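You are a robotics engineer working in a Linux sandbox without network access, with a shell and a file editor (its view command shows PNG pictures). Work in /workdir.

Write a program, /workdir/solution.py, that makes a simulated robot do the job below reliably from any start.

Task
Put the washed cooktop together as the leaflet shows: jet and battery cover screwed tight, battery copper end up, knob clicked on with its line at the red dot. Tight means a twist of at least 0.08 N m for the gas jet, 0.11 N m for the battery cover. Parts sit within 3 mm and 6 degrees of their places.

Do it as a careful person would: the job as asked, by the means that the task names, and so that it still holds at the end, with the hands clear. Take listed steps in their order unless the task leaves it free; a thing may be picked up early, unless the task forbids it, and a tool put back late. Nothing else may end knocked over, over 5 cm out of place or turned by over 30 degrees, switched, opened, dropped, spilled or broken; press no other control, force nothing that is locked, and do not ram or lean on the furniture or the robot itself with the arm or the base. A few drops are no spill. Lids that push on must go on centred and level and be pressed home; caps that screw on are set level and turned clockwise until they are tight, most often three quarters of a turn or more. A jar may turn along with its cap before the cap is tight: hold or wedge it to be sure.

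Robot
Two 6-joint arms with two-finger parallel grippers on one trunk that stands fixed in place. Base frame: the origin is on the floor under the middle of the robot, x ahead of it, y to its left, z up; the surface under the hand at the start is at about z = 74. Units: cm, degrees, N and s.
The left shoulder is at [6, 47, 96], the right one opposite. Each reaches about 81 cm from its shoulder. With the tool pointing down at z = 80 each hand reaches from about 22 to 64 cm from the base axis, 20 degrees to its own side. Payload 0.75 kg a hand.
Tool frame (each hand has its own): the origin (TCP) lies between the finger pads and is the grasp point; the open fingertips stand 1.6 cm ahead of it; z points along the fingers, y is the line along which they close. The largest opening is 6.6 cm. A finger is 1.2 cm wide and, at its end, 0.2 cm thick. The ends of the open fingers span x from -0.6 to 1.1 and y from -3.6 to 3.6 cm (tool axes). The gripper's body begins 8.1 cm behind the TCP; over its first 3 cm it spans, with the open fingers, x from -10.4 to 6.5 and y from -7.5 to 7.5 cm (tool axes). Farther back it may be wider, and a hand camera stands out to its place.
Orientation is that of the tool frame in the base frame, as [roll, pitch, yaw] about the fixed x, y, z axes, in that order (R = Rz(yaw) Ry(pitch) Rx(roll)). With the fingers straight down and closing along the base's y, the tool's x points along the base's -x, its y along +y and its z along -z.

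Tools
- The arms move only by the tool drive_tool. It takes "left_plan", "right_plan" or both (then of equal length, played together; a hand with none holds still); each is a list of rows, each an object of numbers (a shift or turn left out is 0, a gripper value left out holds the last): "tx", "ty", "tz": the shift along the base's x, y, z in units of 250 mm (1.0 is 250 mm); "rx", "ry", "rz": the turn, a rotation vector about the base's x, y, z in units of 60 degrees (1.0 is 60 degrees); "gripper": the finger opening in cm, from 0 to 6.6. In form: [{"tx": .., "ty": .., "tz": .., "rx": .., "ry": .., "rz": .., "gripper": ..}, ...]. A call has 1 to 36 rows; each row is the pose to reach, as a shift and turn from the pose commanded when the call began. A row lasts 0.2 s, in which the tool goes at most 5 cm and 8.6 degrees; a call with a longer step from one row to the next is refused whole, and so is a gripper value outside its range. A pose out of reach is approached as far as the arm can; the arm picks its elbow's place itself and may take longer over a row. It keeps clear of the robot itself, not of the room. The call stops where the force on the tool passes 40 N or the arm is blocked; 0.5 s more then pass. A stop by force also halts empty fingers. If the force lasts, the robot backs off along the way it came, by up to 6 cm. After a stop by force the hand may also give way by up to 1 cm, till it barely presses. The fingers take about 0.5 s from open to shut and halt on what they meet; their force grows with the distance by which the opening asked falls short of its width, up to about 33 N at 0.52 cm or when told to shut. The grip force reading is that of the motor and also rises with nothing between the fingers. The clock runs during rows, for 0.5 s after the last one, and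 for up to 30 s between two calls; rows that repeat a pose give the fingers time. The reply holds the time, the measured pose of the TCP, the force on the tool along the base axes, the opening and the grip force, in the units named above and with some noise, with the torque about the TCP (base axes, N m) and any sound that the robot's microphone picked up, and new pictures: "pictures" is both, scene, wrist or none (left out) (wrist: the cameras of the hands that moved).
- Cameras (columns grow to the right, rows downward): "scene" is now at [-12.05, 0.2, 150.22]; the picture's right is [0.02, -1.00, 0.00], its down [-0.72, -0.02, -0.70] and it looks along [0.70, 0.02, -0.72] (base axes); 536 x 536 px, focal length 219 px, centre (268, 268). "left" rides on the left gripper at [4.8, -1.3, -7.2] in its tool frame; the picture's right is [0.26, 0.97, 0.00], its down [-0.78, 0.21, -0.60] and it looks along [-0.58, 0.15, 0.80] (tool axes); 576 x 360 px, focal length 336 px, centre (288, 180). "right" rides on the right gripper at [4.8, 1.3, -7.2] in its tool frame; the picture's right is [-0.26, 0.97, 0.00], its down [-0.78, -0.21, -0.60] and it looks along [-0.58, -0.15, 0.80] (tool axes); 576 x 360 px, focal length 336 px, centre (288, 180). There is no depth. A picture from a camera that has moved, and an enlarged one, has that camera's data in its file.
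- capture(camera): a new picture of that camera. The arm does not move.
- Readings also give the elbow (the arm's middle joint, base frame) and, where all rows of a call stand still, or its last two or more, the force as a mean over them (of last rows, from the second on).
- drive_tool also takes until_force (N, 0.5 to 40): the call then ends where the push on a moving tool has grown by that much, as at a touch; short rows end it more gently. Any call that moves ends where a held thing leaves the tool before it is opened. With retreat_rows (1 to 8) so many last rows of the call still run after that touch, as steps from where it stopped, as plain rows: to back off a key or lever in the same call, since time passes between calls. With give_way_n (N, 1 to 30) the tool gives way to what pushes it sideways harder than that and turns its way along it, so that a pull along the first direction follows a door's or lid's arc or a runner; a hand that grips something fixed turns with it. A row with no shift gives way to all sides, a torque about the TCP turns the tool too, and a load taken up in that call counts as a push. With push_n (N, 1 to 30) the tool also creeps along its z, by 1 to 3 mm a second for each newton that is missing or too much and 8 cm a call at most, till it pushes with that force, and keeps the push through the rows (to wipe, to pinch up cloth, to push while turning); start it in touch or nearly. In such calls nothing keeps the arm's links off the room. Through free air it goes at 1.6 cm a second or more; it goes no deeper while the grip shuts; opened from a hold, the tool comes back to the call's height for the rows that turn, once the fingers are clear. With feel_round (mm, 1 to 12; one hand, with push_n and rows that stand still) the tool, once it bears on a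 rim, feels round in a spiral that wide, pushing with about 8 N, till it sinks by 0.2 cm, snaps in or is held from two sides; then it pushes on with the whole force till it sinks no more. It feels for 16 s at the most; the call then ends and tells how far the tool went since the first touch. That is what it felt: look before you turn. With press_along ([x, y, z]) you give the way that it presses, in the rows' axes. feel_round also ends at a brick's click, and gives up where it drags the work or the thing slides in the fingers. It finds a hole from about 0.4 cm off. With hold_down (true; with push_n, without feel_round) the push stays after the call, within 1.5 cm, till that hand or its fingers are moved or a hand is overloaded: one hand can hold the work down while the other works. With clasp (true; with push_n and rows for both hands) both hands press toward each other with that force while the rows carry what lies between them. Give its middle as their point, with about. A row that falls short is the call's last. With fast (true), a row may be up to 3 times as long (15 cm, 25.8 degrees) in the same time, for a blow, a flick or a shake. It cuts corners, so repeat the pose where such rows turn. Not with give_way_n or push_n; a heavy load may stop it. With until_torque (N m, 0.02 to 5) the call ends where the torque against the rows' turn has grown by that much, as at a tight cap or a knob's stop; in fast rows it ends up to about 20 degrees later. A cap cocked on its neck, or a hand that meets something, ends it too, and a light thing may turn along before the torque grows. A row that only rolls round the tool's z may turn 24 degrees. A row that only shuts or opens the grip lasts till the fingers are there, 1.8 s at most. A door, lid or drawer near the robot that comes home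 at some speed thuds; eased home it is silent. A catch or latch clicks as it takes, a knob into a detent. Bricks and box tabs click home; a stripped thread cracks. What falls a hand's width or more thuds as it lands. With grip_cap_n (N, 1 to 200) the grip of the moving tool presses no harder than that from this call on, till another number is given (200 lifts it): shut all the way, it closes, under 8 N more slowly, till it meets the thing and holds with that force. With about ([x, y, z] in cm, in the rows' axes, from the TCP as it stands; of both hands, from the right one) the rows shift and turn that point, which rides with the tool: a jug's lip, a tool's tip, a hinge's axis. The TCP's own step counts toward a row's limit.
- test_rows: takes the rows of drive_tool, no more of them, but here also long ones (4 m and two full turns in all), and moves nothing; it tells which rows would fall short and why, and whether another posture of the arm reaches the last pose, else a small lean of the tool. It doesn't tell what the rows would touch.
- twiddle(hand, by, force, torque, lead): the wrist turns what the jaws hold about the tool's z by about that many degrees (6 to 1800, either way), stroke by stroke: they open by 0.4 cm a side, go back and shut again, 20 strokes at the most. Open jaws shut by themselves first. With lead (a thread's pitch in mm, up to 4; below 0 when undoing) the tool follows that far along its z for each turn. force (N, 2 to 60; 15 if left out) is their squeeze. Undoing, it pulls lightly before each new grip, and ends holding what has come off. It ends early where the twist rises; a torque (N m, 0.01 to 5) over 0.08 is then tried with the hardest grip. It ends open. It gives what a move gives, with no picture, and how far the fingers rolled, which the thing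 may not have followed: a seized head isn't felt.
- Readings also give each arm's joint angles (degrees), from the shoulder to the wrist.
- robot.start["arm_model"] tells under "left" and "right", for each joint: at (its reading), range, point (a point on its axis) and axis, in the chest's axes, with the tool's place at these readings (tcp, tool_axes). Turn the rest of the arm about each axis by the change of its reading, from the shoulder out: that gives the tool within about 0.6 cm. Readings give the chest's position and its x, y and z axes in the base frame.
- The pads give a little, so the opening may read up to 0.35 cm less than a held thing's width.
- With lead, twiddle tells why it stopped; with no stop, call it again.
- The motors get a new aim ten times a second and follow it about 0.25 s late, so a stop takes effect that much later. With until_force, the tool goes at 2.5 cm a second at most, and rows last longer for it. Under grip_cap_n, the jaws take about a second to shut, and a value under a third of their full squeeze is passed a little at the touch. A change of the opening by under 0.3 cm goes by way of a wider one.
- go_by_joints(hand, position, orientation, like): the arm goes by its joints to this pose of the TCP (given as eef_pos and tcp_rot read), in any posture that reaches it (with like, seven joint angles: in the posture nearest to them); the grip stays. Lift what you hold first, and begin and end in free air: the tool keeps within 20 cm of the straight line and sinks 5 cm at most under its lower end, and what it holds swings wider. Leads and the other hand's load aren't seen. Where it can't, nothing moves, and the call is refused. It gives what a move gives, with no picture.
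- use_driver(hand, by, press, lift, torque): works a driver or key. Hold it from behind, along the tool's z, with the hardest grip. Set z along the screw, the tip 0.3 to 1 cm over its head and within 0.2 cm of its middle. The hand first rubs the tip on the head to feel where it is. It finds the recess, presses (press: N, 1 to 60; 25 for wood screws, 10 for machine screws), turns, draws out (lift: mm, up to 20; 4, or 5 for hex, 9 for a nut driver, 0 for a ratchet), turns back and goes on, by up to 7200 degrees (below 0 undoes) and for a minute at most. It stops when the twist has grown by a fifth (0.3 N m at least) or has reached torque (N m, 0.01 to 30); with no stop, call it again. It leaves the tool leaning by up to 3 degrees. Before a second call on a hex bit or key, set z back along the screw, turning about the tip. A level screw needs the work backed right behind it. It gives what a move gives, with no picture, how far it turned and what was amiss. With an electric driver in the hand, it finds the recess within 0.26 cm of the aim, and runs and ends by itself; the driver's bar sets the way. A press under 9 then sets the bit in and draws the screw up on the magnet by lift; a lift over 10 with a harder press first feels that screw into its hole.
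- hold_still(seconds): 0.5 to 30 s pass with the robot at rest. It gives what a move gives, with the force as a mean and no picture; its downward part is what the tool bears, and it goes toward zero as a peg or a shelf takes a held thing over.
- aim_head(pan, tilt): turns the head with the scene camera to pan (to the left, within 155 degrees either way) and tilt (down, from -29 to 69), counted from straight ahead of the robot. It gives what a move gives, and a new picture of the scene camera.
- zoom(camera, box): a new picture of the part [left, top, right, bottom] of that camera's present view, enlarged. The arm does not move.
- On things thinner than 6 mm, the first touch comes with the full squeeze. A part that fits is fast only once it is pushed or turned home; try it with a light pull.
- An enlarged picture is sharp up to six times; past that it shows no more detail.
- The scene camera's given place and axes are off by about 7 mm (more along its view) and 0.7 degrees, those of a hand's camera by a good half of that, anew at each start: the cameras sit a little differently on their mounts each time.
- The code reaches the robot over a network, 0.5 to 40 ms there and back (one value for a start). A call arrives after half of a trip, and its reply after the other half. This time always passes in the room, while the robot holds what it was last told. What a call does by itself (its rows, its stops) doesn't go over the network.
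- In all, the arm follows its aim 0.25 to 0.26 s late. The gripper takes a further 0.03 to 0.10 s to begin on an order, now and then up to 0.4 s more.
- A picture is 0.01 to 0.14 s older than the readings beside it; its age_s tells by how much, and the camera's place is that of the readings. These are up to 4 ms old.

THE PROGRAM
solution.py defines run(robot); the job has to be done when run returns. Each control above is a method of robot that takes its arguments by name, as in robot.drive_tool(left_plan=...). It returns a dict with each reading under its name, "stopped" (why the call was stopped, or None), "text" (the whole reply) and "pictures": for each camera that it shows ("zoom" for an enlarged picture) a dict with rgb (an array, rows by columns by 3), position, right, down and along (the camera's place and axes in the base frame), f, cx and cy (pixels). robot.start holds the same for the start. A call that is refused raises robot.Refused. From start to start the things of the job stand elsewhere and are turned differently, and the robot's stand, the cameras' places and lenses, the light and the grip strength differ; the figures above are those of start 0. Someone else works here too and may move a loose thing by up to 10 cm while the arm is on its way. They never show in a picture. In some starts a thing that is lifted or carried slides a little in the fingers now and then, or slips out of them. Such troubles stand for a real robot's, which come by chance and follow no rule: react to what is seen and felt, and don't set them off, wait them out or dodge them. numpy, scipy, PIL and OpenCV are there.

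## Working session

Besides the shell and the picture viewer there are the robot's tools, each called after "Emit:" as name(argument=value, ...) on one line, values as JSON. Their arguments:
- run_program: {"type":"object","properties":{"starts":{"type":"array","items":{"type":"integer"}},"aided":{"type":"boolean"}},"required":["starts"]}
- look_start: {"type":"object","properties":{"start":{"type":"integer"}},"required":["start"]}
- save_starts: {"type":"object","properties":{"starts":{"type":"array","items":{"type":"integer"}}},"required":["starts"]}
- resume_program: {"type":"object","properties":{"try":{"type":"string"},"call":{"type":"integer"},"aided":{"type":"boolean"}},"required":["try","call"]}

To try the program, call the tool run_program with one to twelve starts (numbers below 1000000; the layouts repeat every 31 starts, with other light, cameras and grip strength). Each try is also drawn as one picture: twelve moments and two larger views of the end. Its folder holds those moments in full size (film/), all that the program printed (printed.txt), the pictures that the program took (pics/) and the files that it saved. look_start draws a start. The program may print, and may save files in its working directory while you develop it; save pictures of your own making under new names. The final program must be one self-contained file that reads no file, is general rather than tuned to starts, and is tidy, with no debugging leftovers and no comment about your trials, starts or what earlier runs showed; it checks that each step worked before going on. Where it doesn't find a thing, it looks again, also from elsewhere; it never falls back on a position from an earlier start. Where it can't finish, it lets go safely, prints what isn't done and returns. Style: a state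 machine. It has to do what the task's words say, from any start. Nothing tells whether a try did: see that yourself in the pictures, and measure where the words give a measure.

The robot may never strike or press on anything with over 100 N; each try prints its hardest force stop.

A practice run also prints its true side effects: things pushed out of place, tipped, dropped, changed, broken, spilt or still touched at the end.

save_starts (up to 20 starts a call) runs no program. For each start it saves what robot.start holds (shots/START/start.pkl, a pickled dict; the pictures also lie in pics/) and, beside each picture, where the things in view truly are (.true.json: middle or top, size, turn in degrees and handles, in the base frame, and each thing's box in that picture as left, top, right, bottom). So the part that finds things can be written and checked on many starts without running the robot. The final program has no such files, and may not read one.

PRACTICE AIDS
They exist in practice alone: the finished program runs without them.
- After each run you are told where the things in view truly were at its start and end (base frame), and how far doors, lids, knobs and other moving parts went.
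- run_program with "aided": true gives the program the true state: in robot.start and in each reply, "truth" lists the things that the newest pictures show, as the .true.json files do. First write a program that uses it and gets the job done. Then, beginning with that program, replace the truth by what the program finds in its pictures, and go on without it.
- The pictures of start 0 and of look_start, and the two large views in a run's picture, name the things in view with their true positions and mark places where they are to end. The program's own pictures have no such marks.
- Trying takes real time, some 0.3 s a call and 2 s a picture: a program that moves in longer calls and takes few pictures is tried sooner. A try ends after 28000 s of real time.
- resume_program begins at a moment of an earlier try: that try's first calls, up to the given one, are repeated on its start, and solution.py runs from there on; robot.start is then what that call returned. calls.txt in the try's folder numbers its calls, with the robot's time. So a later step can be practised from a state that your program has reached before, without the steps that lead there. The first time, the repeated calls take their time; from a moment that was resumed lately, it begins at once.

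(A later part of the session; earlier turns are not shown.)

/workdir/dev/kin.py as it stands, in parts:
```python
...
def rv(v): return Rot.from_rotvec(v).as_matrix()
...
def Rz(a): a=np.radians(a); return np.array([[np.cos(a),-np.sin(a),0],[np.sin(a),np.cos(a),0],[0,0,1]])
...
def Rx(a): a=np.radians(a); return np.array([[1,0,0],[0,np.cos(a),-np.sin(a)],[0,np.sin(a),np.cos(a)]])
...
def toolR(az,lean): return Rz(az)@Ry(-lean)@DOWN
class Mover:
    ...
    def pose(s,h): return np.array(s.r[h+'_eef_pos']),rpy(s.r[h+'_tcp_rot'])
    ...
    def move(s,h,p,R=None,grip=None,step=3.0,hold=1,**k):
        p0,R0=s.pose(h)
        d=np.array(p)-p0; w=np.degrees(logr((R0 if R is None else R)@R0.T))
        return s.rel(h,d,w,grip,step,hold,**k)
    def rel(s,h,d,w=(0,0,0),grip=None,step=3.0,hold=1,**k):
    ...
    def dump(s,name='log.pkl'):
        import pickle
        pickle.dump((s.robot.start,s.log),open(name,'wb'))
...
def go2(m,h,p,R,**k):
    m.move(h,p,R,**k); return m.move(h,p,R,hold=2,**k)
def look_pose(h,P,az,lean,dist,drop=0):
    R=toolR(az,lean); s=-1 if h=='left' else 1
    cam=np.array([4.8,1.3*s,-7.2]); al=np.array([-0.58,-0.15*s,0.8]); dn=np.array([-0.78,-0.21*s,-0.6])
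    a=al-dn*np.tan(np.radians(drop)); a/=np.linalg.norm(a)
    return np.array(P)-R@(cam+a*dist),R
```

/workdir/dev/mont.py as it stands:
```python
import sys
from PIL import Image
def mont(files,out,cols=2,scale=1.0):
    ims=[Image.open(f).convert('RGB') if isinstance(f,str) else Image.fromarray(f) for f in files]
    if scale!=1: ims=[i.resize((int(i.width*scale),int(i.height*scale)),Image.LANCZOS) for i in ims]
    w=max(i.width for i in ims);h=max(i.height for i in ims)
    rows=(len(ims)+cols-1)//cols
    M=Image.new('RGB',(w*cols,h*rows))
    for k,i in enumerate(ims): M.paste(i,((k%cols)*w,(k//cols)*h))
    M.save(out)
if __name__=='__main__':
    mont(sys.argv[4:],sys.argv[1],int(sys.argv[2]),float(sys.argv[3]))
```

View /tmp/a.png

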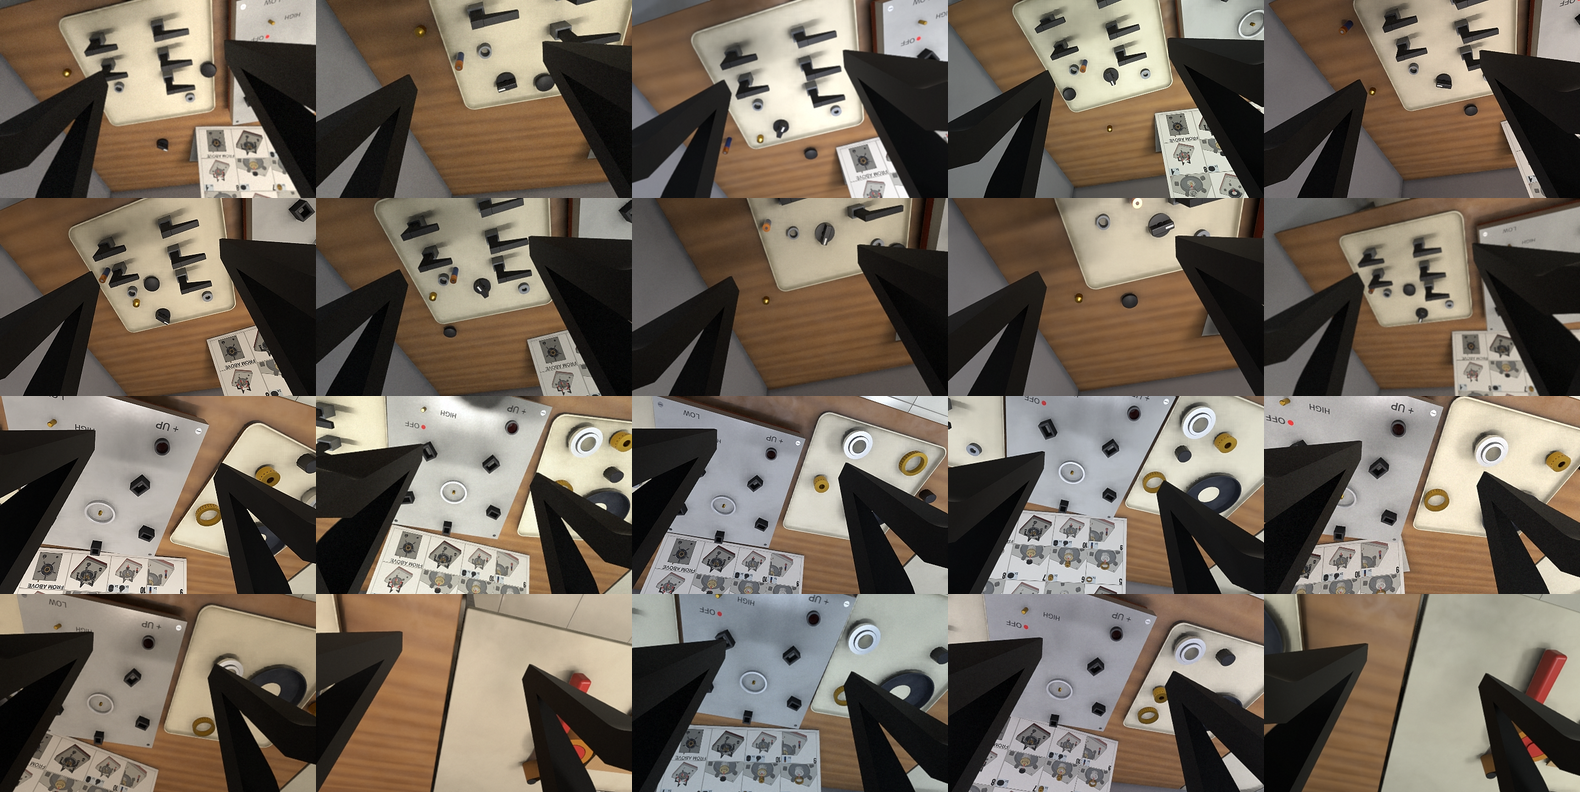

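```bash
cd /workdir; cat > dev/vis0.py <<'E'
import numpy as np, cv2
from scipy.spatial.transform import Rotation as Rot
from scipy.spatial import ConvexHull
def T_(R=None,p=(0,0,0)):
    T=np.eye(4)
    if R is not None: T[:3,:3]=R
    T[:3,3]=p; return T
def app(T,P): return np.asarray(P,float)@T[:3,:3].T+T[:3,3]
def inv(T): return T_(T[:3,:3].T,-T[:3,:3].T@T[:3,3])
def expT(x): return T_(Rot.from_rotvec(x[3:]).as_matrix(),x[:3])
def camT(c): return T_(np.column_stack([c['right'],c['down'],c['along']]),c['position'])
def lathe(profile,n=48,at=(0,0,0)):
    a=np.arange(n)*2*np.pi/n; m=len(profile)
    V=np.array([[max(r,1e-4)*np.cos(t),max(r,1e-4)*np.sin(t),z] for r,z in profile for t in a])+at
    F=[]
    for i in range(m):
        k=(i+1)%m
        for j in range(n):
            l=(j+1)%n
            F+=[(i*n+j,i*n+l,k*n+l),(i*n+j,k*n+l,k*n+j)]
    return V,np.array(F)
def loft(rings):
    n=len(rings[0]); m=len(rings); V=np.concatenate(rings).astype(float); F=[]
    for i in range(m):
        k=(i+1)%m
        for j in range(n):
            l=(j+1)%n
            F+=[(i*n+j,i*n+l,k*n+l),(i*n+j,k*n+l,k*n+j)]
    return V,np.array(F)
def rect(a,b,z,c=(0,0)): return np.array([[-a,-b,z],[a,-b,z],[a,b,z],[-a,b,z]])+[c[0],c[1],0]
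def box(a,b,z0,z1,c=(0,0)): return loft([rect(1e-4,1e-4,z0,c),rect(a,b,z0,c),rect(a,b,z1,c),rect(1e-4,1e-4,z1,c)])
def moved(part,T): return app(T,part[0]),part[1]
class Mesh:
    def __init__(s,parts,topo=None):
        s.V=np.concatenate([p[0] for p in parts])
        if topo is not None: s.__dict__.update({k:v for k,v in topo.__dict__.items() if k!='V'}); return
        o=np.cumsum([0]+[len(p[0]) for p in parts])
        s.F=np.concatenate([p[1]+k for p,k in zip(parts,o)])
        s.part=np.concatenate([np.full(len(p[1]),i) for i,p in enumerate(parts)])
        N=np.cross(s.V[s.F[:,1]]-s.V[s.F[:,0]],s.V[s.F[:,2]]-s.V[s.F[:,0]]); s.N=N/(np.linalg.norm(N,axis=1)[:,None]+1e-30)
        d={}
        for f,t in enumerate(s.F):
            for k in range(3): d.setdefault(tuple(sorted((t[k],t[(k+1)%3]))),[]).append(f)
        E=np.array([k+tuple(v) for k,v in d.items() if len(v)==2])
        c=(s.N[E[:,2]]*s.N[E[:,3]]).sum(1); L=np.linalg.norm(s.V[E[:,0]]-s.V[E[:,1]],axis=1)
        ok=(c<0.99999)&(L>2e-3); s.E=E[ok]; s.sharp=c[ok]<0.88
def cast(D,tri):
    a,b,c=tri[:,0],tri[:,1],tri[:,2]
    n=np.cross(b-a,c-a); det=(n*a).sum(1); k=np.where(det<-1e-7)[0]
    a,b,c,n,det=a[k],b[k],c[k],n[k],det[k]
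    ins=(D@np.cross(a,b).T<=0)&(D@np.cross(b,c).T<=0)&(D@np.cross(c,a).T<=0)
    with np.errstate(all='ignore'): t=np.where(ins,det/(D@n.T),np.inf)
    t[t<=0]=np.inf
    if t.shape[1]==0: return np.full(len(D),np.inf),np.full(len(D),-1)
    j=t.argmin(1); z=t[np.arange(len(D)),j]
    return z,np.where(np.isfinite(z),k[j],-1)
def px(c,P): return np.stack([c['cx']+c['f']*P[...,0]/P[...,2],c['cy']+c['f']*P[...,1]/P[...,2]],-1)
def samples(mesh,T,c,occ=(),gap=5):
    V=app(T,mesh.V); N=mesh.N@T[:3,:3].T; E=mesh.E
    f0=(N[E[:,2]]*V[E[:,0]]).sum(1)<0; f1=(N[E[:,3]]*V[E[:,0]]).sum(1)<0
    e=np.where(((f0!=f1)|(mesh.sharp&f0))&(V[E[:,0],2]>.5)&(V[E[:,1],2]>.5))[0]
    L=np.minimum(np.linalg.norm(px(c,V[E[e,0]])-px(c,V[E[e,1]]),axis=1),2000)/gap
    cum=np.concatenate([[0],np.cumsum(L)]); s=np.arange(.5,cum[-1]); k=np.searchsorted(cum,s)-1
    t=(s-cum[k])/L[k]; e=e[k]
    A,B=V[E[e,0]],V[E[e,1]]; t=t*A[:,2]/(t*A[:,2]+(1-t)*B[:,2])
    P=A+(B-A)*t[:,None]; u=px(c,P); d=px(c,B)-px(c,A); d/=np.linalg.norm(d,axis=1)[:,None]
    H,W=c['rgb'].shape[:2]; ok=(u[:,0]>3)&(u[:,0]<W-3)&(u[:,1]>3)&(u[:,1]<H-3)
    e,t,P,u,d=e[ok],t[ok],P[ok],u[ok],d[ok]
    tri=np.concatenate([V[mesh.F]]+list(occ))
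    z,_=cast(P/P[:,2:],tri); ok=z>P[:,2]-0.04
    return e[ok],t[ok],u[ok],np.stack([-d[ok,1],d[ok,0]],1)
def points(mesh,e,t): return mesh.V[mesh.E[e,0]]*(1-t[:,None])+mesh.V[mesh.E[e,1]]*t[:,None]
def prep(c,sig=0.8):
    if 'L' not in c: c['L']=np.log(cv2.GaussianBlur(c['rgb'].astype(np.float32),(0,0),sig)+12)
    return c['L']
def search(c,u,n,L,K=4,thr=0.012):
    I=prep(c); s=np.arange(-L-2,L+2.01,0.5); tg=np.stack([n[:,1],-n[:,0]],1); pr=0
    for k in(-1.5,0,1.5):
        X=(u[:,None]+s[None,:,None]*n[:,None]+k*tg[:,None]-0.5).astype(np.float32)
        pr=pr+cv2.remap(I,X[...,0],X[...,1],cv2.INTER_LINEAR,borderMode=cv2.BORDER_REPLICATE)/3
    g=np.linalg.norm(pr[:,4:]-pr[:,:-4],axis=2)/2/1.73; s=s[2:-2]
    pk=(g[:,1:-1]>g[:,:-2])&(g[:,1:-1]>=g[:,2:])&(g[:,1:-1]>thr)
    sc=np.where(pk,g[:,1:-1],0); j=np.argsort(-sc,1)[:,:K]; i=np.arange(len(u))[:,None]
    a,b,d=g[i,j],g[i,j+1],g[i,j+2]
    off=s[j+1]+0.25*(a-d)/np.minimum(a-2*b+d,-1e-9); st=sc[i,j]
    off[(st<0.25*st[:,:1])|(st==0)]=np.nan
    return off,st
def draw(c,mesh,T,occ=(),scale=2,col=(0,255,0),im=None,gap=3):
    if im is None: im=cv2.resize((255*(c['rgb']/255.)**0.65).astype(np.uint8),None,fx=scale,fy=scale,interpolation=cv2.INTER_CUBIC)
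    e,t,u,n=samples(mesh,T,c,occ,gap)
    for p in u*scale: im[int(p[1]),int(p[0])]=col; im[int(p[1])-1,int(p[0])]=col
    return im
def fit(build,par,free,views,Ls=(12,6,3,2),sig=None,verbose=True):
    """views: list of dict(c,T (model->cam),dof basis 6xk, occ). Adjusts par and T."""
    for L in Ls:
        m=build(par); dV=[]
        for k in free:
            q=dict(par); q[k]+=1e-3; dV.append(build(q,m))
        nf=len(free); blocks=[]; col=nf
        for v in views:
            c=v['c']; e,t,u,n=samples(m,v['T'],c,v.get('occ',()),4)
            B=v.get('dof',np.eye(6))
            if len(e)==0: col+=B.shape[1]; continue
            off,st=search(c,u,n,L); P=points(m,e,t); Q=app(v['T'],P)
            G=np.stack([n[:,0]/Q[:,2],n[:,1]/Q[:,2],-(n*Q[:,:2]).sum(1)/Q[:,2]**2],1)*c['f']@v['T'][:3,:3]
            Jp=np.stack([((points(d,e,t)-P)*G).sum(1)/1e-3 for d in dV],1) if nf else np.zeros((len(e),0))
            blocks.append((v,col,B,Jp,np.hstack([G,np.cross(P,G)])@B,off)); col+=B.shape[1]
        J=np.zeros((sum(len(b[3]) for b in blocks),col)); r0=0
        for v,c0,B,Jp,Jx,off in blocks:
            J[r0:r0+len(Jp),:nf]=Jp; J[r0:r0+len(Jp),c0:c0+B.shape[1]]=Jx; r0+=len(Jp)
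        off=np.concatenate([b[5] for b in blocks]); x=np.zeros(col)
        for it,sg in enumerate(np.geomspace(max(L/1.5,1),max(L/5,0.7),8)):
            r=off-(J@x)[:,None]; r=np.where(np.isnan(r),1e3,r); r=r[np.arange(len(r)),np.abs(r).argmin(1)]
            w=1/(1+(r/sg)**2)**2
            Hh=J.T@(J*w[:,None])+np.diag([30.]*nf+[1e-1]*(col-nf))
            x=x+np.linalg.solve(Hh,J.T@(w*r)-np.r_[30*x[:nf],np.zeros(col-nf)])
        for k,d in zip(free,x): par[k]+=d
        r0=0
        for v,c0,B,Jp,Jx,_ in blocks:
            v['T']=v['T']@expT(B@x[c0:c0+B.shape[1]]); rr=r[r0:r0+len(Jp)]; r0+=len(Jp)
            v['inl']=np.mean(np.abs(rr)<1.0); v['n']=len(rr); v['med']=np.median(np.abs(rr))
    if verbose:
        sd=np.sqrt(np.diag(np.linalg.inv(Hh)))
        print({k:(round(float(par[k]),3),round(float(s),3)) for k,s in zip(free,sd)}); print([(v.get('n'),round(float(v.get('inl',0)),2),round(float(v.get('med',0)),2)) for v in views])
E
cat > dev/g1.py <<'E'
import sys; sys.path.insert(0,'/workdir/dev')
from vis0 import *; from kin import *
import json
from PIL import Image
def load(p):
    c=json.load(open(p+'.json')); c={k:(np.array(v) if isinstance(v,list) else v) for k,v in c.items()}; c['rgb']=np.array(Image.open(p+'.png').convert('RGB')); return c
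if __name__=='__main__':
    c=load('runs/004_start0/pics/003_zoom')
    print({k:v for k,v in c.items() if k!='rgb'})
    obj=np.array([[15,12.5,0],[15,-12.5,0],[-15,-12.5,0],[-15,12.5,0]],float)
    im=np.array([[107,76],[436,84],[469,436],[57,424]],float)
    K=np.array([[c['f'],0,c['cx']],[0,c['f'],c['cy']],[0,0,1]])
    ok,r,t=cv2.solvePnP(obj,im,K,None,flags=cv2.SOLVEPNP_IPPE); T=T_(rv(r.ravel()),t.ravel())
    print(camT(c)@T); print(px(c,app(T,obj))-im)
    def bp(u,z=0):
        Ti=inv(T); d=Ti[:3,:3]@[(u[0]-c['cx'])/c['f'],(u[1]-c['cy'])/c['f'],1]; o=Ti[:3,3]; return (o+d*(z-o[2])/d[2]).round(2)
    for n,u,z in[('ring',(269,189),.6),('dot',(372,331),0),('stem',(374,370),0),('well',(149,356),1.2),('s0',(271,84),2),('s1',(144,144),2),('s2',(182,263),2),('s3',(352,268),2),('s4',(396,152),2),('screw',(121,85),0)]: print(n,bp(u,z))
E
python3 dev/g1.py
```

```text
{'position': array([-12.05,   0.2 , 150.22]), 'right': array([ 0.0232, -0.9997,  0.    ]), 'down': array([-0.7153, -0.0166, -0.6987]), 'along': array([ 0.6985,  0.0162, -0.7154]), 'f': 1305.0, 'cx': 256.1, 'cy': 107.2, 'age_s': 0.104}
[[ 1.00003192e+00  2.28034501e-03 -5.05291183e-03  4.40624513e+01]
 [-2.33534369e-03  9.99913543e-01 -1.02733602e-02  7.23360947e-01]
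 [ 5.10209740e-03  1.02943186e-02  9.99923420e-01  8.03059907e+01]
 [ 0.00000000e+00  0.00000000e+00  0.00000000e+00  1.00000000e+00]]
[[ 0.85193507 -0.08125539]
 [-0.82130868  0.1700344 ]
 [ 0.92260856 -0.26006302]
 [-0.96098809  0.14754125]]
ring [ 3.58 -0.03  0.6 ]
dot [-7.65 -6.87  0.  ]
stem [-10.56  -6.89   0.  ]
well [-10.77   7.16   1.2 ]
s0 [12.57  0.02  2.  ]
s1 [6.25 8.88 2.  ]
s2 [-4.13  5.52  2.  ]
s3 [-4.17 -5.54  2.  ]
s4 [ 6.1  -8.91  2.  ]
screw [14.06 11.4   0.  ]
```

```bash
cd /workdir; cat > dev/e3.py <<'E'
def run(robot):
    m=Mover(robot); rng=np.random.default_rng(1)
    C=np.array([t for t in robot.start['truth'] if 'cooktop' in t['name']][0]['centre'])+[0,0,2]
    m.move('left',[35,30,100],toolR(0,0))
    for h,s in(('right',1),('left',-1)):
        m.move(h,[38,-12*s,96],toolR(30*s,10))
        n=0
        while n<26:
            az=s*rng.uniform(-40,120); lean=rng.uniform(-15,40)
            p,R=look_pose(h,C+[rng.uniform(-6,6),rng.uniform(-4,4),0],az,lean,rng.uniform(19,30),rng.uniform(0,12))
            R=R@Rx(rng.uniform(-10,10))
            w=p-20*R[:,2]-[6,-47*s,96]
            if np.linalg.norm(w)>59.5 or p[2]<88 or (p+R@[4.8,0,-7.2])[2]<88 or p[0]>C[0]+12: continue
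            n+=1
            p0,R0=m.pose(h)
            m.move(h,p,R); r=m.move(h,p,R,hold=3,pictures='wrist')
        go2(m,h,[38,-30*s,92],toolR(0,-15))
        for g in(6.6,5,3.5,2,1,0):
            m.rel(h,[0,0,0],grip=g,hold=6,pictures='wrist')
        m.rel(h,[0,0,0],grip=6.6,hold=4)
        m.move(h,[35,-35*s,100],toolR(0,0))
    m.dump()
E
cat dev/kin.py dev/e3.py > solution.py
```

```text
(no output)
```

Emit:
run_program(starts=[0,16], aided=true)

```text
start 0: the program ran to its end; ended at 243 s after 127 calls; force stops 0; side effects: none; picture: runs/007_start0/film.png
truly, at the start (base frame, cm): single-burner cooktop middle [43.1, -1.6, 78.3], turned -91.0 degrees; drip guard middle [45.6, 34.5, 75.2], turned -90.0 degrees; burner cup middle [30.0, 16.5, 76.3], turned 104.0 degrees; flame ring middle [40.2, 21.4, 75.1], turned 156.0 degrees; burner crown middle [27.9, 26.6, 75.9], turned -22.0 degrees; burner cap middle [47.6, -25.3, 75.4], turned -48.0 degrees; pan support finger middle [29.1, -25.1, 78.6], turned -90.0 degrees; pan support finger middle [35.1, -25.2, 78.6], turned -90.0 degrees; pan support finger middle [41.1, -25.2, 78.6], turned -90.0 degrees; pan support finger middle [29.1, -38.1, 78.6], turned -90.0 degrees; pan support finger middle [35.1, -38.1, 78.6], turned -90.0 degrees; igniter battery middle [39.6, -44.3, 76.9], turned -166.0 degrees; gas jet middle [45.4, -43.9, 75.4], turned 144.0 degrees; battery cover middle [48.9, 48.2, 75.3], turned -178.0 degrees; gas knob middle [48.3, -33.1, 75.8], turned -31.0 degrees; cream parts tray middle [39.6, -32.0, 75.7], turned -90.0 degrees
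truly, at the end (base frame, cm): single-burner cooktop middle [43.1, -1.6, 78.3], turned -91.0 degrees; drip guard middle [45.6, 34.5, 75.2], turned -90.0 degrees; burner cup middle [30.0, 16.5, 76.3], turned 104.0 degrees; flame ring middle [40.2, 21.4, 75.1], turned 156.0 degrees; burner crown middle [27.9, 26.6, 75.9], turned -22.0 degrees; burner cap middle [47.6, -25.3, 75.4], turned -48.0 degrees; pan support finger middle [29.1, -25.1, 78.6], turned -90.0 degrees; pan support finger middle [35.1, -25.2, 78.6], turned -90.0 degrees; pan support finger middle [41.1, -25.2, 78.6], turned -90.0 degrees; pan support finger middle [29.1, -38.1, 78.6], turned -90.0 degrees; pan support finger middle [35.1, -38.1, 78.6], turned -90.0 degrees; igniter battery middle [39.6, -44.3, 76.9], turned -166.0 degrees; gas jet middle [45.4, -43.9, 75.4], turned 144.0 degrees; battery cover middle [48.9, 48.2, 75.3], turned -178.0 degrees; gas knob middle [48.3, -33.1, 75.8], turned -31.0 degrees; cream parts tray middle [39.6, -32.0, 75.7], turned -90.0 degrees

start 16: the program ran to its end; ended at 223 s after 127 calls; force stops 0; side effects: none; picture: runs/007_start16/film.png
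truly, at the start (base frame, cm): single-burner cooktop middle [52.1, -1.5, 78.3], turned -90.0 degrees; drip guard middle [48.8, 35.1, 75.2], turned 90.0 degrees; burner cup middle [44.6, 22.4, 76.3], turned 5.0 degrees; flame ring middle [61.8, 23.8, 75.1], turned -72.0 degrees; burner crown middle [50.1, 48.4, 75.5], turned 7.0 degrees; burner cap middle [63.3, -25.8, 75.3], turned 88.0 degrees; pan support finger middle [39.1, -25.1, 78.6], turned -90.0 degrees; pan support finger middle [45.1, -25.1, 78.6], turned -90.0 degrees; pan support finger middle [51.1, -25.1, 78.6], turned -90.0 degrees; pan support finger middle [39.1, -38.1, 78.6], turned -90.0 degrees; pan support finger middle [45.1, -38.1, 78.6], turned -90.0 degrees; igniter battery middle [48.9, -41.7, 76.9], turned 85.0 degrees; battery cover middle [35.2, 47.1, 75.3], turned 86.0 degrees; gas knob middle [56.4, -31.5, 75.8], turned -29.0 degrees; cream parts tray middle [49.6, -32.0, 75.7], turned -90.0 degrees; cream parts tray middle [49.6, 29.0, 74.8], turned -90.0 degrees
truly, at the end (base frame, cm): single-burner cooktop middle [52.1, -1.5, 78.3], turned -90.0 degrees; drip guard middle [48.8, 35.1, 75.2], turned 90.0 degrees; burner cup middle [44.6, 22.4, 76.3], turned 5.0 degrees; flame ring middle [61.8, 23.8, 75.1], turned -72.0 degrees; burner crown middle [50.1, 48.4, 75.5], turned 7.0 degrees; burner cap middle [63.3, -25.8, 75.3], turned 88.0 degrees; pan support finger middle [39.1, -25.1, 78.6], turned -90.0 degrees; pan support finger middle [45.1, -25.1, 78.6], turned -90.0 degrees; pan support finger middle [51.1, -25.1, 78.6], turned -90.0 degrees; pan support finger middle [39.1, -38.1, 78.6], turned -90.0 degrees; pan support finger middle [45.1, -38.1, 78.6], turned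 -90.0 degrees; igniter battery middle [48.9, -41.7, 76.9], turned 85.0 degrees; gas jet middle [56.7, -50.7, 75.0], turned -34.0 degrees; battery cover middle [35.2, 47.1, 75.3], turned 86.0 degrees; gas knob middle [56.4, -31.5, 75.8], turned -29.0 degrees; cream parts tray middle [49.6, -32.0, 75.7], turned -90.0 degrees
```

```bash
cd /workdir; cat >> dev/vis0.py <<'E'
def omaps(c,sig=1.5):
    if 'O' not in c:
        I=np.log(cv2.GaussianBlur(c['rgb'].astype(np.float32),(0,0),1.0)+12)
        gx=cv2.Sobel(I,-1,1,0)/8; gy=cv2.Sobel(I,-1,0,1)/8; O=[]
        for a in np.arange(8)*np.pi/8:
            g=np.linalg.norm(gx*np.cos(a)+gy*np.sin(a),axis=2); h=np.linalg.norm(-gx*np.sin(a)+gy*np.cos(a),axis=2)
            g=np.maximum(g-h,0); g=g/(g+0.06)
            g=cv2.GaussianBlur(cv2.dilate(g.astype(np.float32),np.ones((3,3))),(0,0),sig)
            O.append(g-cv2.blur(g,(25,25))*0.7)
        c['O']=O
    return c['O']
def coarse(c,mesh,T,occ=(),R=50,rolls=(-6,-3,0,3,6),scales=(0.94,1,1.06),mask=None):
    O=omaps(c); pad=R+60
    O=[np.pad(o*(1 if mask is None else mask),pad) for o in O]
    e,t,u,n=samples(mesh,T,c,occ,5); Q=app(T,points(mesh,e,t)); ctr=Q.mean(0); ax=ctr/np.linalg.norm(ctr); best=(-1e9,)
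    for ro in rolls:
        for sc in scales:
            D=T_(Rot.from_rotvec(ax*np.radians(ro)).as_matrix(),ctr*(sc-1)); uu=px(c,app(D,Q))
            b=np.round((np.arctan2(n[:,1],n[:,0])+np.radians(ro))/(np.pi/8)).astype(int)%8; S=0
            for (x,y),k in zip(np.clip(uu.astype(int)+pad,R,[O[0].shape[1]-R-1,O[0].shape[0]-R-1]),b): S=S+O[k][y-R:y+R+1:2,x-R:x+R+1:2]
            j=np.unravel_index(S.argmax(),S.shape)
            if S[j]>best[0]: best=(S[j],D,np.array([j[1]*2-R,j[0]*2-R]))
    u0=px(c,ctr)+best[2]; a2=np.array([(u0[0]-c['cx'])/c['f'],(u0[1]-c['cy'])/c['f'],1]); a2/=np.linalg.norm(a2)
    return T_(Rot.from_rotvec(np.cross(ax,a2)).as_matrix())@best[1]@T,best[0]/len(u)
E
cat > dev/g2.py <<'E'
from g1 import *
import pickle
from mont import mont
def cook(p,topo=None):
    parts=[box(15,12.5,-p['th'],0,(-p['bx'],0)),
      lathe([(p['ri'],0.01),(p['ro'],0.01),(p['ro'],p['rh']),(p['ri']+p['rc'],p['rh']),(p['ri'],p['rh']-p['rc'])]),
      lathe([(0,0.01),(p['sr'],0.01),(p['sr'],p['sh']),(0,p['sh'])],16),
      lathe([(0,0.01),(p['kr'],0.01),(p['kr'],p['kh']),(0,p['kh'])],16,(p['kx'],p['ky'],0)),
      lathe([(0,0.0),(p['dr'],0.0),(p['dr'],.012),(0,.012)],16,(p['dx'],p['ky'],0)),
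      lathe([(p['wi'],0.01),(p['wo'],0.01),(p['wo'],p['wh']),(p['wi'],p['wh'])],32,(p['wx'],p['wy'],0))]
    for k in range(5):
        parts.append(moved(loft([rect(p['ia'],p['ib'],.01),rect(p['oa'],p['ob'],.01),rect(p['oa'],p['ob'],p['oh']),rect(p['ia'],p['ib'],p['oh'])]),T_(Rz(72*k))@T_(p=(p['R'],0,0))))
    return Mesh(parts,topo)
par=dict(th=2.4,bx=3.5,ri=2.15,ro=2.55,rh=.8,rc=.1,sr=.28,sh=.8,kr=.3,kh=1.4,kx=-14,ky=-7,dx=-11.1,dr=.35,wi=.8,wo=1.1,wh=1.2,wx=-14,wy=7,ia=.95,ib=.6,oa=1.25,ob=.9,oh=2,R=9.3)
def fingermask(c):
    return None
if __name__=='__main__':
    c=load('runs/004_start0/pics/003_zoom')
    W=T_(Rz(0),(47.56,.72,80.3)); T=inv(camT(c))@W; m=cook(par)
    views=[dict(c=c,T=T)]
    fit(cook,par,[],views,(6,3))
    st,log=pickle.load(open('runs/007_start0/log.pkl','rb'))
    W=T_(Rz(-1),(45.65,-1.63,80.6))
    for nm,k,r in log:
        if r.get('pictures') and k.get('pictures') and 'gripper' not in list(k.values())[0][0]:
            h=list(r['pictures'])[0]; c=r['pictures'][h]
            T,sc=coarse(c,m,inv(camT(c))@W); views.append(dict(c=c,T=T,h=h,r=r))
    fit(cook,par,[],views,(8,4))
    good=[v for v in views if v['inl']>.25]
    fit(cook,par,list(par),good,(5,4,3,2,2))
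    m=cook(par)
    mont([draw(v['c'],m,v['T'],scale=1)[:360] for v in views[:12]],'/tmp/a.png',3)
    pickle.dump((par,[v['T'] for v in views]),open('/tmp/cook.pkl','wb'))
E
cd /workdir; time python3 dev/g2.py
```

```text
{}
[(1171, 0.6, 0.61)]
{}
[(1167, 0.65, 0.57), (823, 0.47, 1.19), (841, 0.35, 1.62), (760, 0.58, 0.76), (709, 0.32, 1.87), (1013, 0.62, 0.72), (837, 0.6, 0.76), (939, 0.47, 1.13), (767, 0.47, 1.09), (890, 0.51, 0.96), (926, 0.65, 0.64), (919, 0.48, 1.05), (712, 0.52, 0.94), (797, 0.35, 1.66), (787, 0.29, 2.25), (825, 0.35, 1.53), (797, 0.49, 1.06), (824, 0.33, 1.56), (879, 0.53, 0.9), (805, 0.29, 1.95), (919, 0.46, 1.14), (694, 0.42, 1.39), (820, 0.42, 1.3), (858, 0.45, 1.24), (795, 0.47, 1.11), (713, 0.7, 0.56), (883, 0.54, 0.88), (978, 0.4, 1.28), (747, 0.35, 1.61), (864, 0.39, 1.47), (988, 0.24, 2.44), (871, 0.48, 1.08), (938, 0.54, 0.88), (745, 0.44, 1.2), (951, 0.37, 1.46), (768, 0.5, 1.0), (837, 0.44, 1.19), (847, 0.3, 2.07), (816, 0.3, 1.93), (909, 0.39, 1.41), (1016, 0.32, 1.95), (712, 0.44, 1.18), (784, 0.44, 1.25), (675, 0.41, 1.29), (770, 0.34, 1.64), (842, 0.37, 1.45), (770, 0.45, 1.19), (827, 0.63, 0.71), (789, 0.44, 1.24), (772, 0.48, 1.05), (916, 0.44, 1.25), (813, 0.54, 0.86), (659, 0.48, 1.04)]
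{'th': (2.789, 0.006), 'bx': (3.529, 0.003), 'ri': (2.129, 0.003), 'ro': (2.611, 0.002), 'rh': (0.662, 0.003), 'rc': (0.109, 0.003), 'sr': (0.245, 0.005), 'sh': (0.719, 0.01), 'kr': (0.261, 0.004), 'kh': (1.28, 0.012), 'kx': (-14.003, 0.006), 'ky': (-6.813, 0.005), 'dx': (-11.195, 0.006), 'dr': (0.305, 0.004), 'wi': (0.751, 0.003), 'wo': (1.037, 0.002), 'wh': (0.942, 0.005), 'wx': (-14.302, 0.004), 'wy': (7.206, 0.003), 'ia': (0.805, 0.003), 'ib': (0.508, 0.002), 'oa': (1.199, 0.001), 'ob': (0.894, 0.001), 'oh': (1.724, 0.002), 'R': (9.404, 0.002)}
[(1126, 0.94, 0.16), (796, 0.77, 0.3), (792, 0.79, 0.33), (716, 0.82, 0.27), (676, 0.41, 1.36), (951, 0.74, 0.35), (798, 0.81, 0.32), (905, 0.78, 0.33), (732, 0.76, 0.39), (839, 0.74, 0.36), (888, 0.76, 0.36), (879, 0.81, 0.28), (678, 0.81, 0.32), (747, 0.54, 0.88), (747, 0.34, 1.73), (784, 0.77, 0.3), (759, 0.8, 0.32), (782, 0.75, 0.34), (837, 0.76, 0.36), (768, 0.46, 1.19), (870, 0.65, 0.49), (675, 0.46, 1.19), (774, 0.81, 0.29), (809, 0.68, 0.45), (760, 0.82, 0.26), (668, 0.86, 0.18), (839, 0.69, 0.4), (958, 0.72, 0.4), (716, 0.76, 0.4), (823, 0.75, 0.44), (836, 0.74, 0.43), (894, 0.7, 0.4), (718, 0.7, 0.54), (908, 0.7, 0.48), (729, 0.8, 0.4), (803, 0.71, 0.38), (811, 0.52, 0.95), (797, 0.64, 0.52), (881, 0.45, 1.13), (971, 0.35, 1.7), (677, 0.69, 0.58), (755, 0.7, 0.48), (643, 0.72, 0.47), (717, 0.68, 0.52), (789, 0.67, 0.55), (723, 0.68, 0.54), (783, 0.76, 0.35), (757, 0.72, 0.5), (745, 0.78, 0.4), (871, 0.73, 0.41), (772, 0.69, 0.49), (628, 0.73, 0.44)]
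real	0m17.729s
user	0m30.989s
sys	0m1.419s
```

View /tmp/a.png

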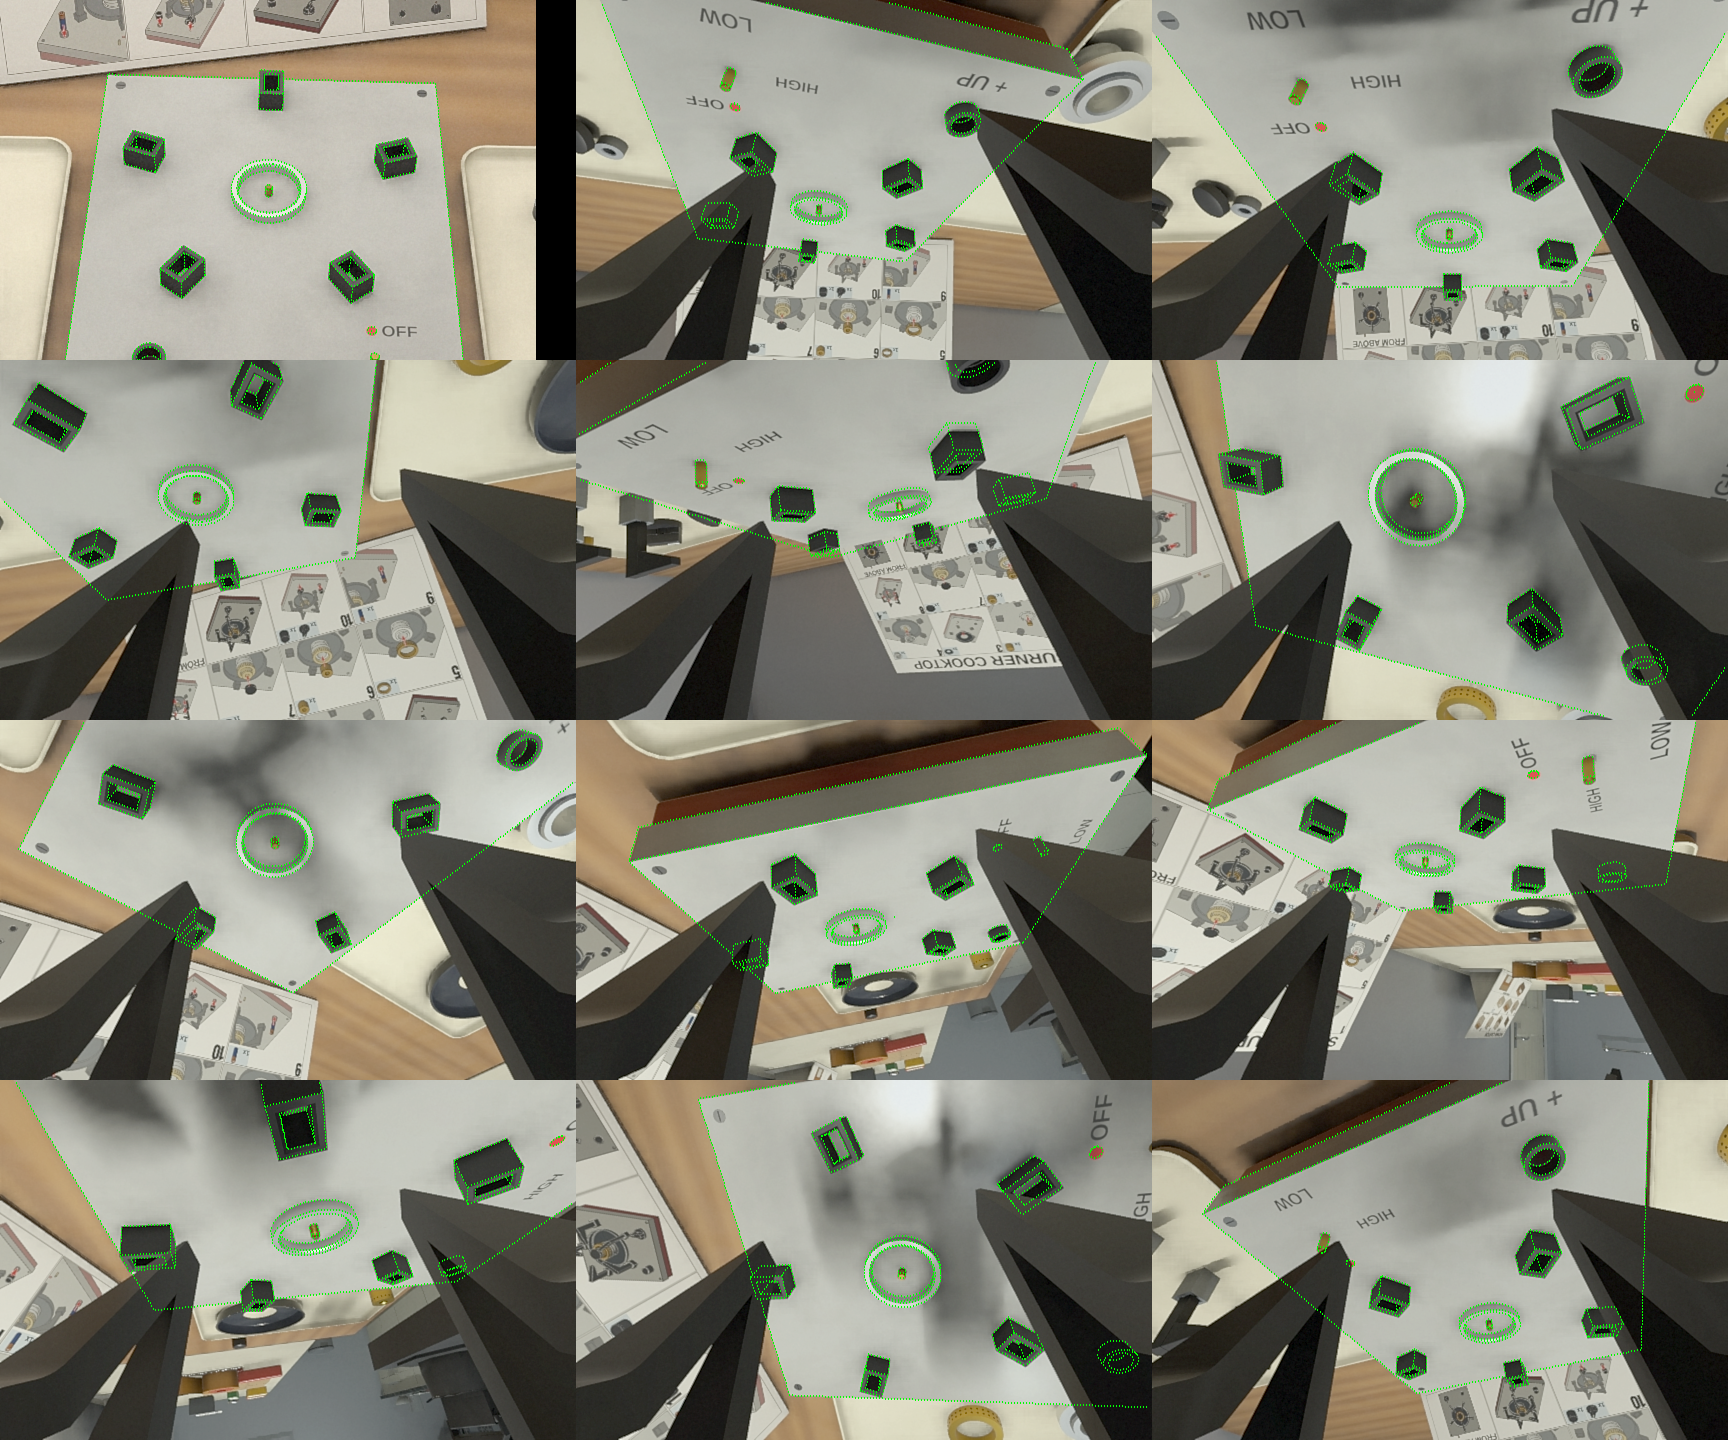

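```bash
cd /workdir; python3 - <<'E'
s=open('dev/vis0.py').read()
s=s.replace("c['L']=np.log(cv2.GaussianBlur(c['rgb'].astype(np.float32),(0,0),sig)+12)","c['L']=cv2.GaussianBlur(c['rgb'].astype(np.float32),(0,0),sig)")
s=s.replace("""    pk=(g[:,1:-1]>g[:,:-2])&(g[:,1:-1]>=g[:,2:])&(g[:,1:-1]>thr)
    sc=np.where(pk,g[:,1:-1],0)""","""    rel=g/(pr[:,2:-2].mean(2)+25)
    pk=(g[:,1:-1]>g[:,:-2])&(g[:,1:-1]>=g[:,2:])&(rel[:,1:-1]>thr)
    sc=np.where(pk,rel[:,1:-1],0)""")
s=s.replace("def prep(c,sig=0.8)","def prep(c,sig=0.6)")
open('dev/vis0.py','w').write(s)
E
cat > dev/g3.py <<'E'
from g2 import *
par,_=pickle.load(open('/tmp/cook.pkl','rb')); m=cook(par)
out={}
allv=[]
for run,W in(('runs/007_start0',T_(Rz(-1),(45.65,-1.63,80.8))),('runs/007_start16',T_(Rz(0),(54.65,-1.5,80.8)))):
    st,log=pickle.load(open(run+'/log.pkl','rb')); views=[]
    for nm,k,r in log:
        if r.get('pictures') and k.get('pictures') and 'gripper' not in list(k.values())[0][0]:
            h=list(r['pictures'])[0]; c=r['pictures'][h]
            T=inv(camT(c))@W
            if views and views[-1]['h']==h:
                g=max([v for v in views if v['h']==h],key=lambda v:v['inl']); T2=g['D']@T
            else: T2=T
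            best=None
            for Ti in(T,T2):
                Tn,sc=coarse(c,m,Ti); v=dict(c=c,T=Tn,h=h,r=r)
                fit(cook,par,[],[v],(12,8,6,4,3,2),verbose=False)
                if best is None or v['inl']>best['inl']: best=v
                if v['inl']>.65: break
            best['D']=best['T']@inv(T); views.append(best); c.pop('O')
    out[run]=(st,W,views); allv+=views
good=[v for v in allv if v['inl']>.55]
print(len(good),len(allv))
fit(cook,par,list(par),good[::2],(3,2,2,2),verbose=True)
fit(cook,par,[],good,(2,2),verbose=False)
for v in allv: v['c'].pop('L',None)
pickle.dump((par,out),open('dev/cookviews.pkl','wb'))
E
time python3 dev/g3.py | cut -c1-1200
```

```text
103 104
{'th': (2.788, 0.005), 'bx': (3.517, 0.003), 'ri': (2.136, 0.003), 'ro': (2.607, 0.002), 'rh': (0.69, 0.003), 'rc': (0.121, 0.003), 'sr': (0.27, 0.005), 'sh': (0.758, 0.01), 'kr': (0.287, 0.003), 'kh': (1.314, 0.009), 'kx': (-14.011, 0.005), 'ky': (-6.811, 0.005), 'dx': (-11.202, 0.006), 'dr': (0.329, 0.004), 'wi': (0.8, 0.003), 'wo': (1.049, 0.002), 'wh': (0.991, 0.005), 'wx': (-14.309, 0.004), 'wy': (7.206, 0.003), 'ia': (0.9, 0.003), 'ib': (0.592, 0.003), 'oa': (1.218, 0.001), 'ob': (0.918, 0.001), 'oh': (1.786, 0.002), 'R': (9.408, 0.002)}
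[(815, 0.74, 0.18), (734, 0.82, 0.2), (982, 0.75, 0.24), (921, 0.79, 0.19), (865, 0.73, 0.22), (906, 0.79, 0.16), (779, 0.64, 0.27), (802, 0.77, 0.2), (804, 0.75, 0.22), (802, 0.74, 0.27), (664, 0.81, 0.23), (831, 0.73, 0.25), (693, 0.84, 0.12), (971, 0.75, 0.31), (849, 0.75, 0.3), (862, 0.73, 0.31), (737, 0.76, 0.41), (746, 0.79, 0.33), (837, 0.67, 0.39), (891, 0.72, 0.38), (698, 0.74, 0.38), (659, 0.76, 0.35), (807, 0.68, 0.38), (809, 0.79, 0.27), (761, 0.78, 0.3), (791, 0.71, 0.34), (789, 0.74, 0.19), (661, 0.76, 0.24), (767, 0.77, 0.18), (628, 0.79, 0.21), (796, 0.73, 0.28), (806, 0.79, 0.17), (741, 0.69, 0.26), (722, 0.75, 0.24), (754, 0.74, 0.17), (781, 0.75, 0.19), (847, 0.71, 0.25), (726, 0.69, 0.22), (680, 0.78, 0.14), (817, 0.74, 0.26), (886, 0.74, 0.23), (733, 0.76, 0.22), (744, 0.79, 0.24), (715, 0.76, 0.25), (663, 0.84, 0.17), (631, 0.73, 0.25), (614, 0.81, 0.18), (723, 0.72, 0.25), (801, 0.76, 0.26), (951, 0.74, 0.23), (719, 0.77, 0.24), (905, 0.64, 0.36)]
real	0m38.439s
user	1m12.428s
sys	0m2.760s
```

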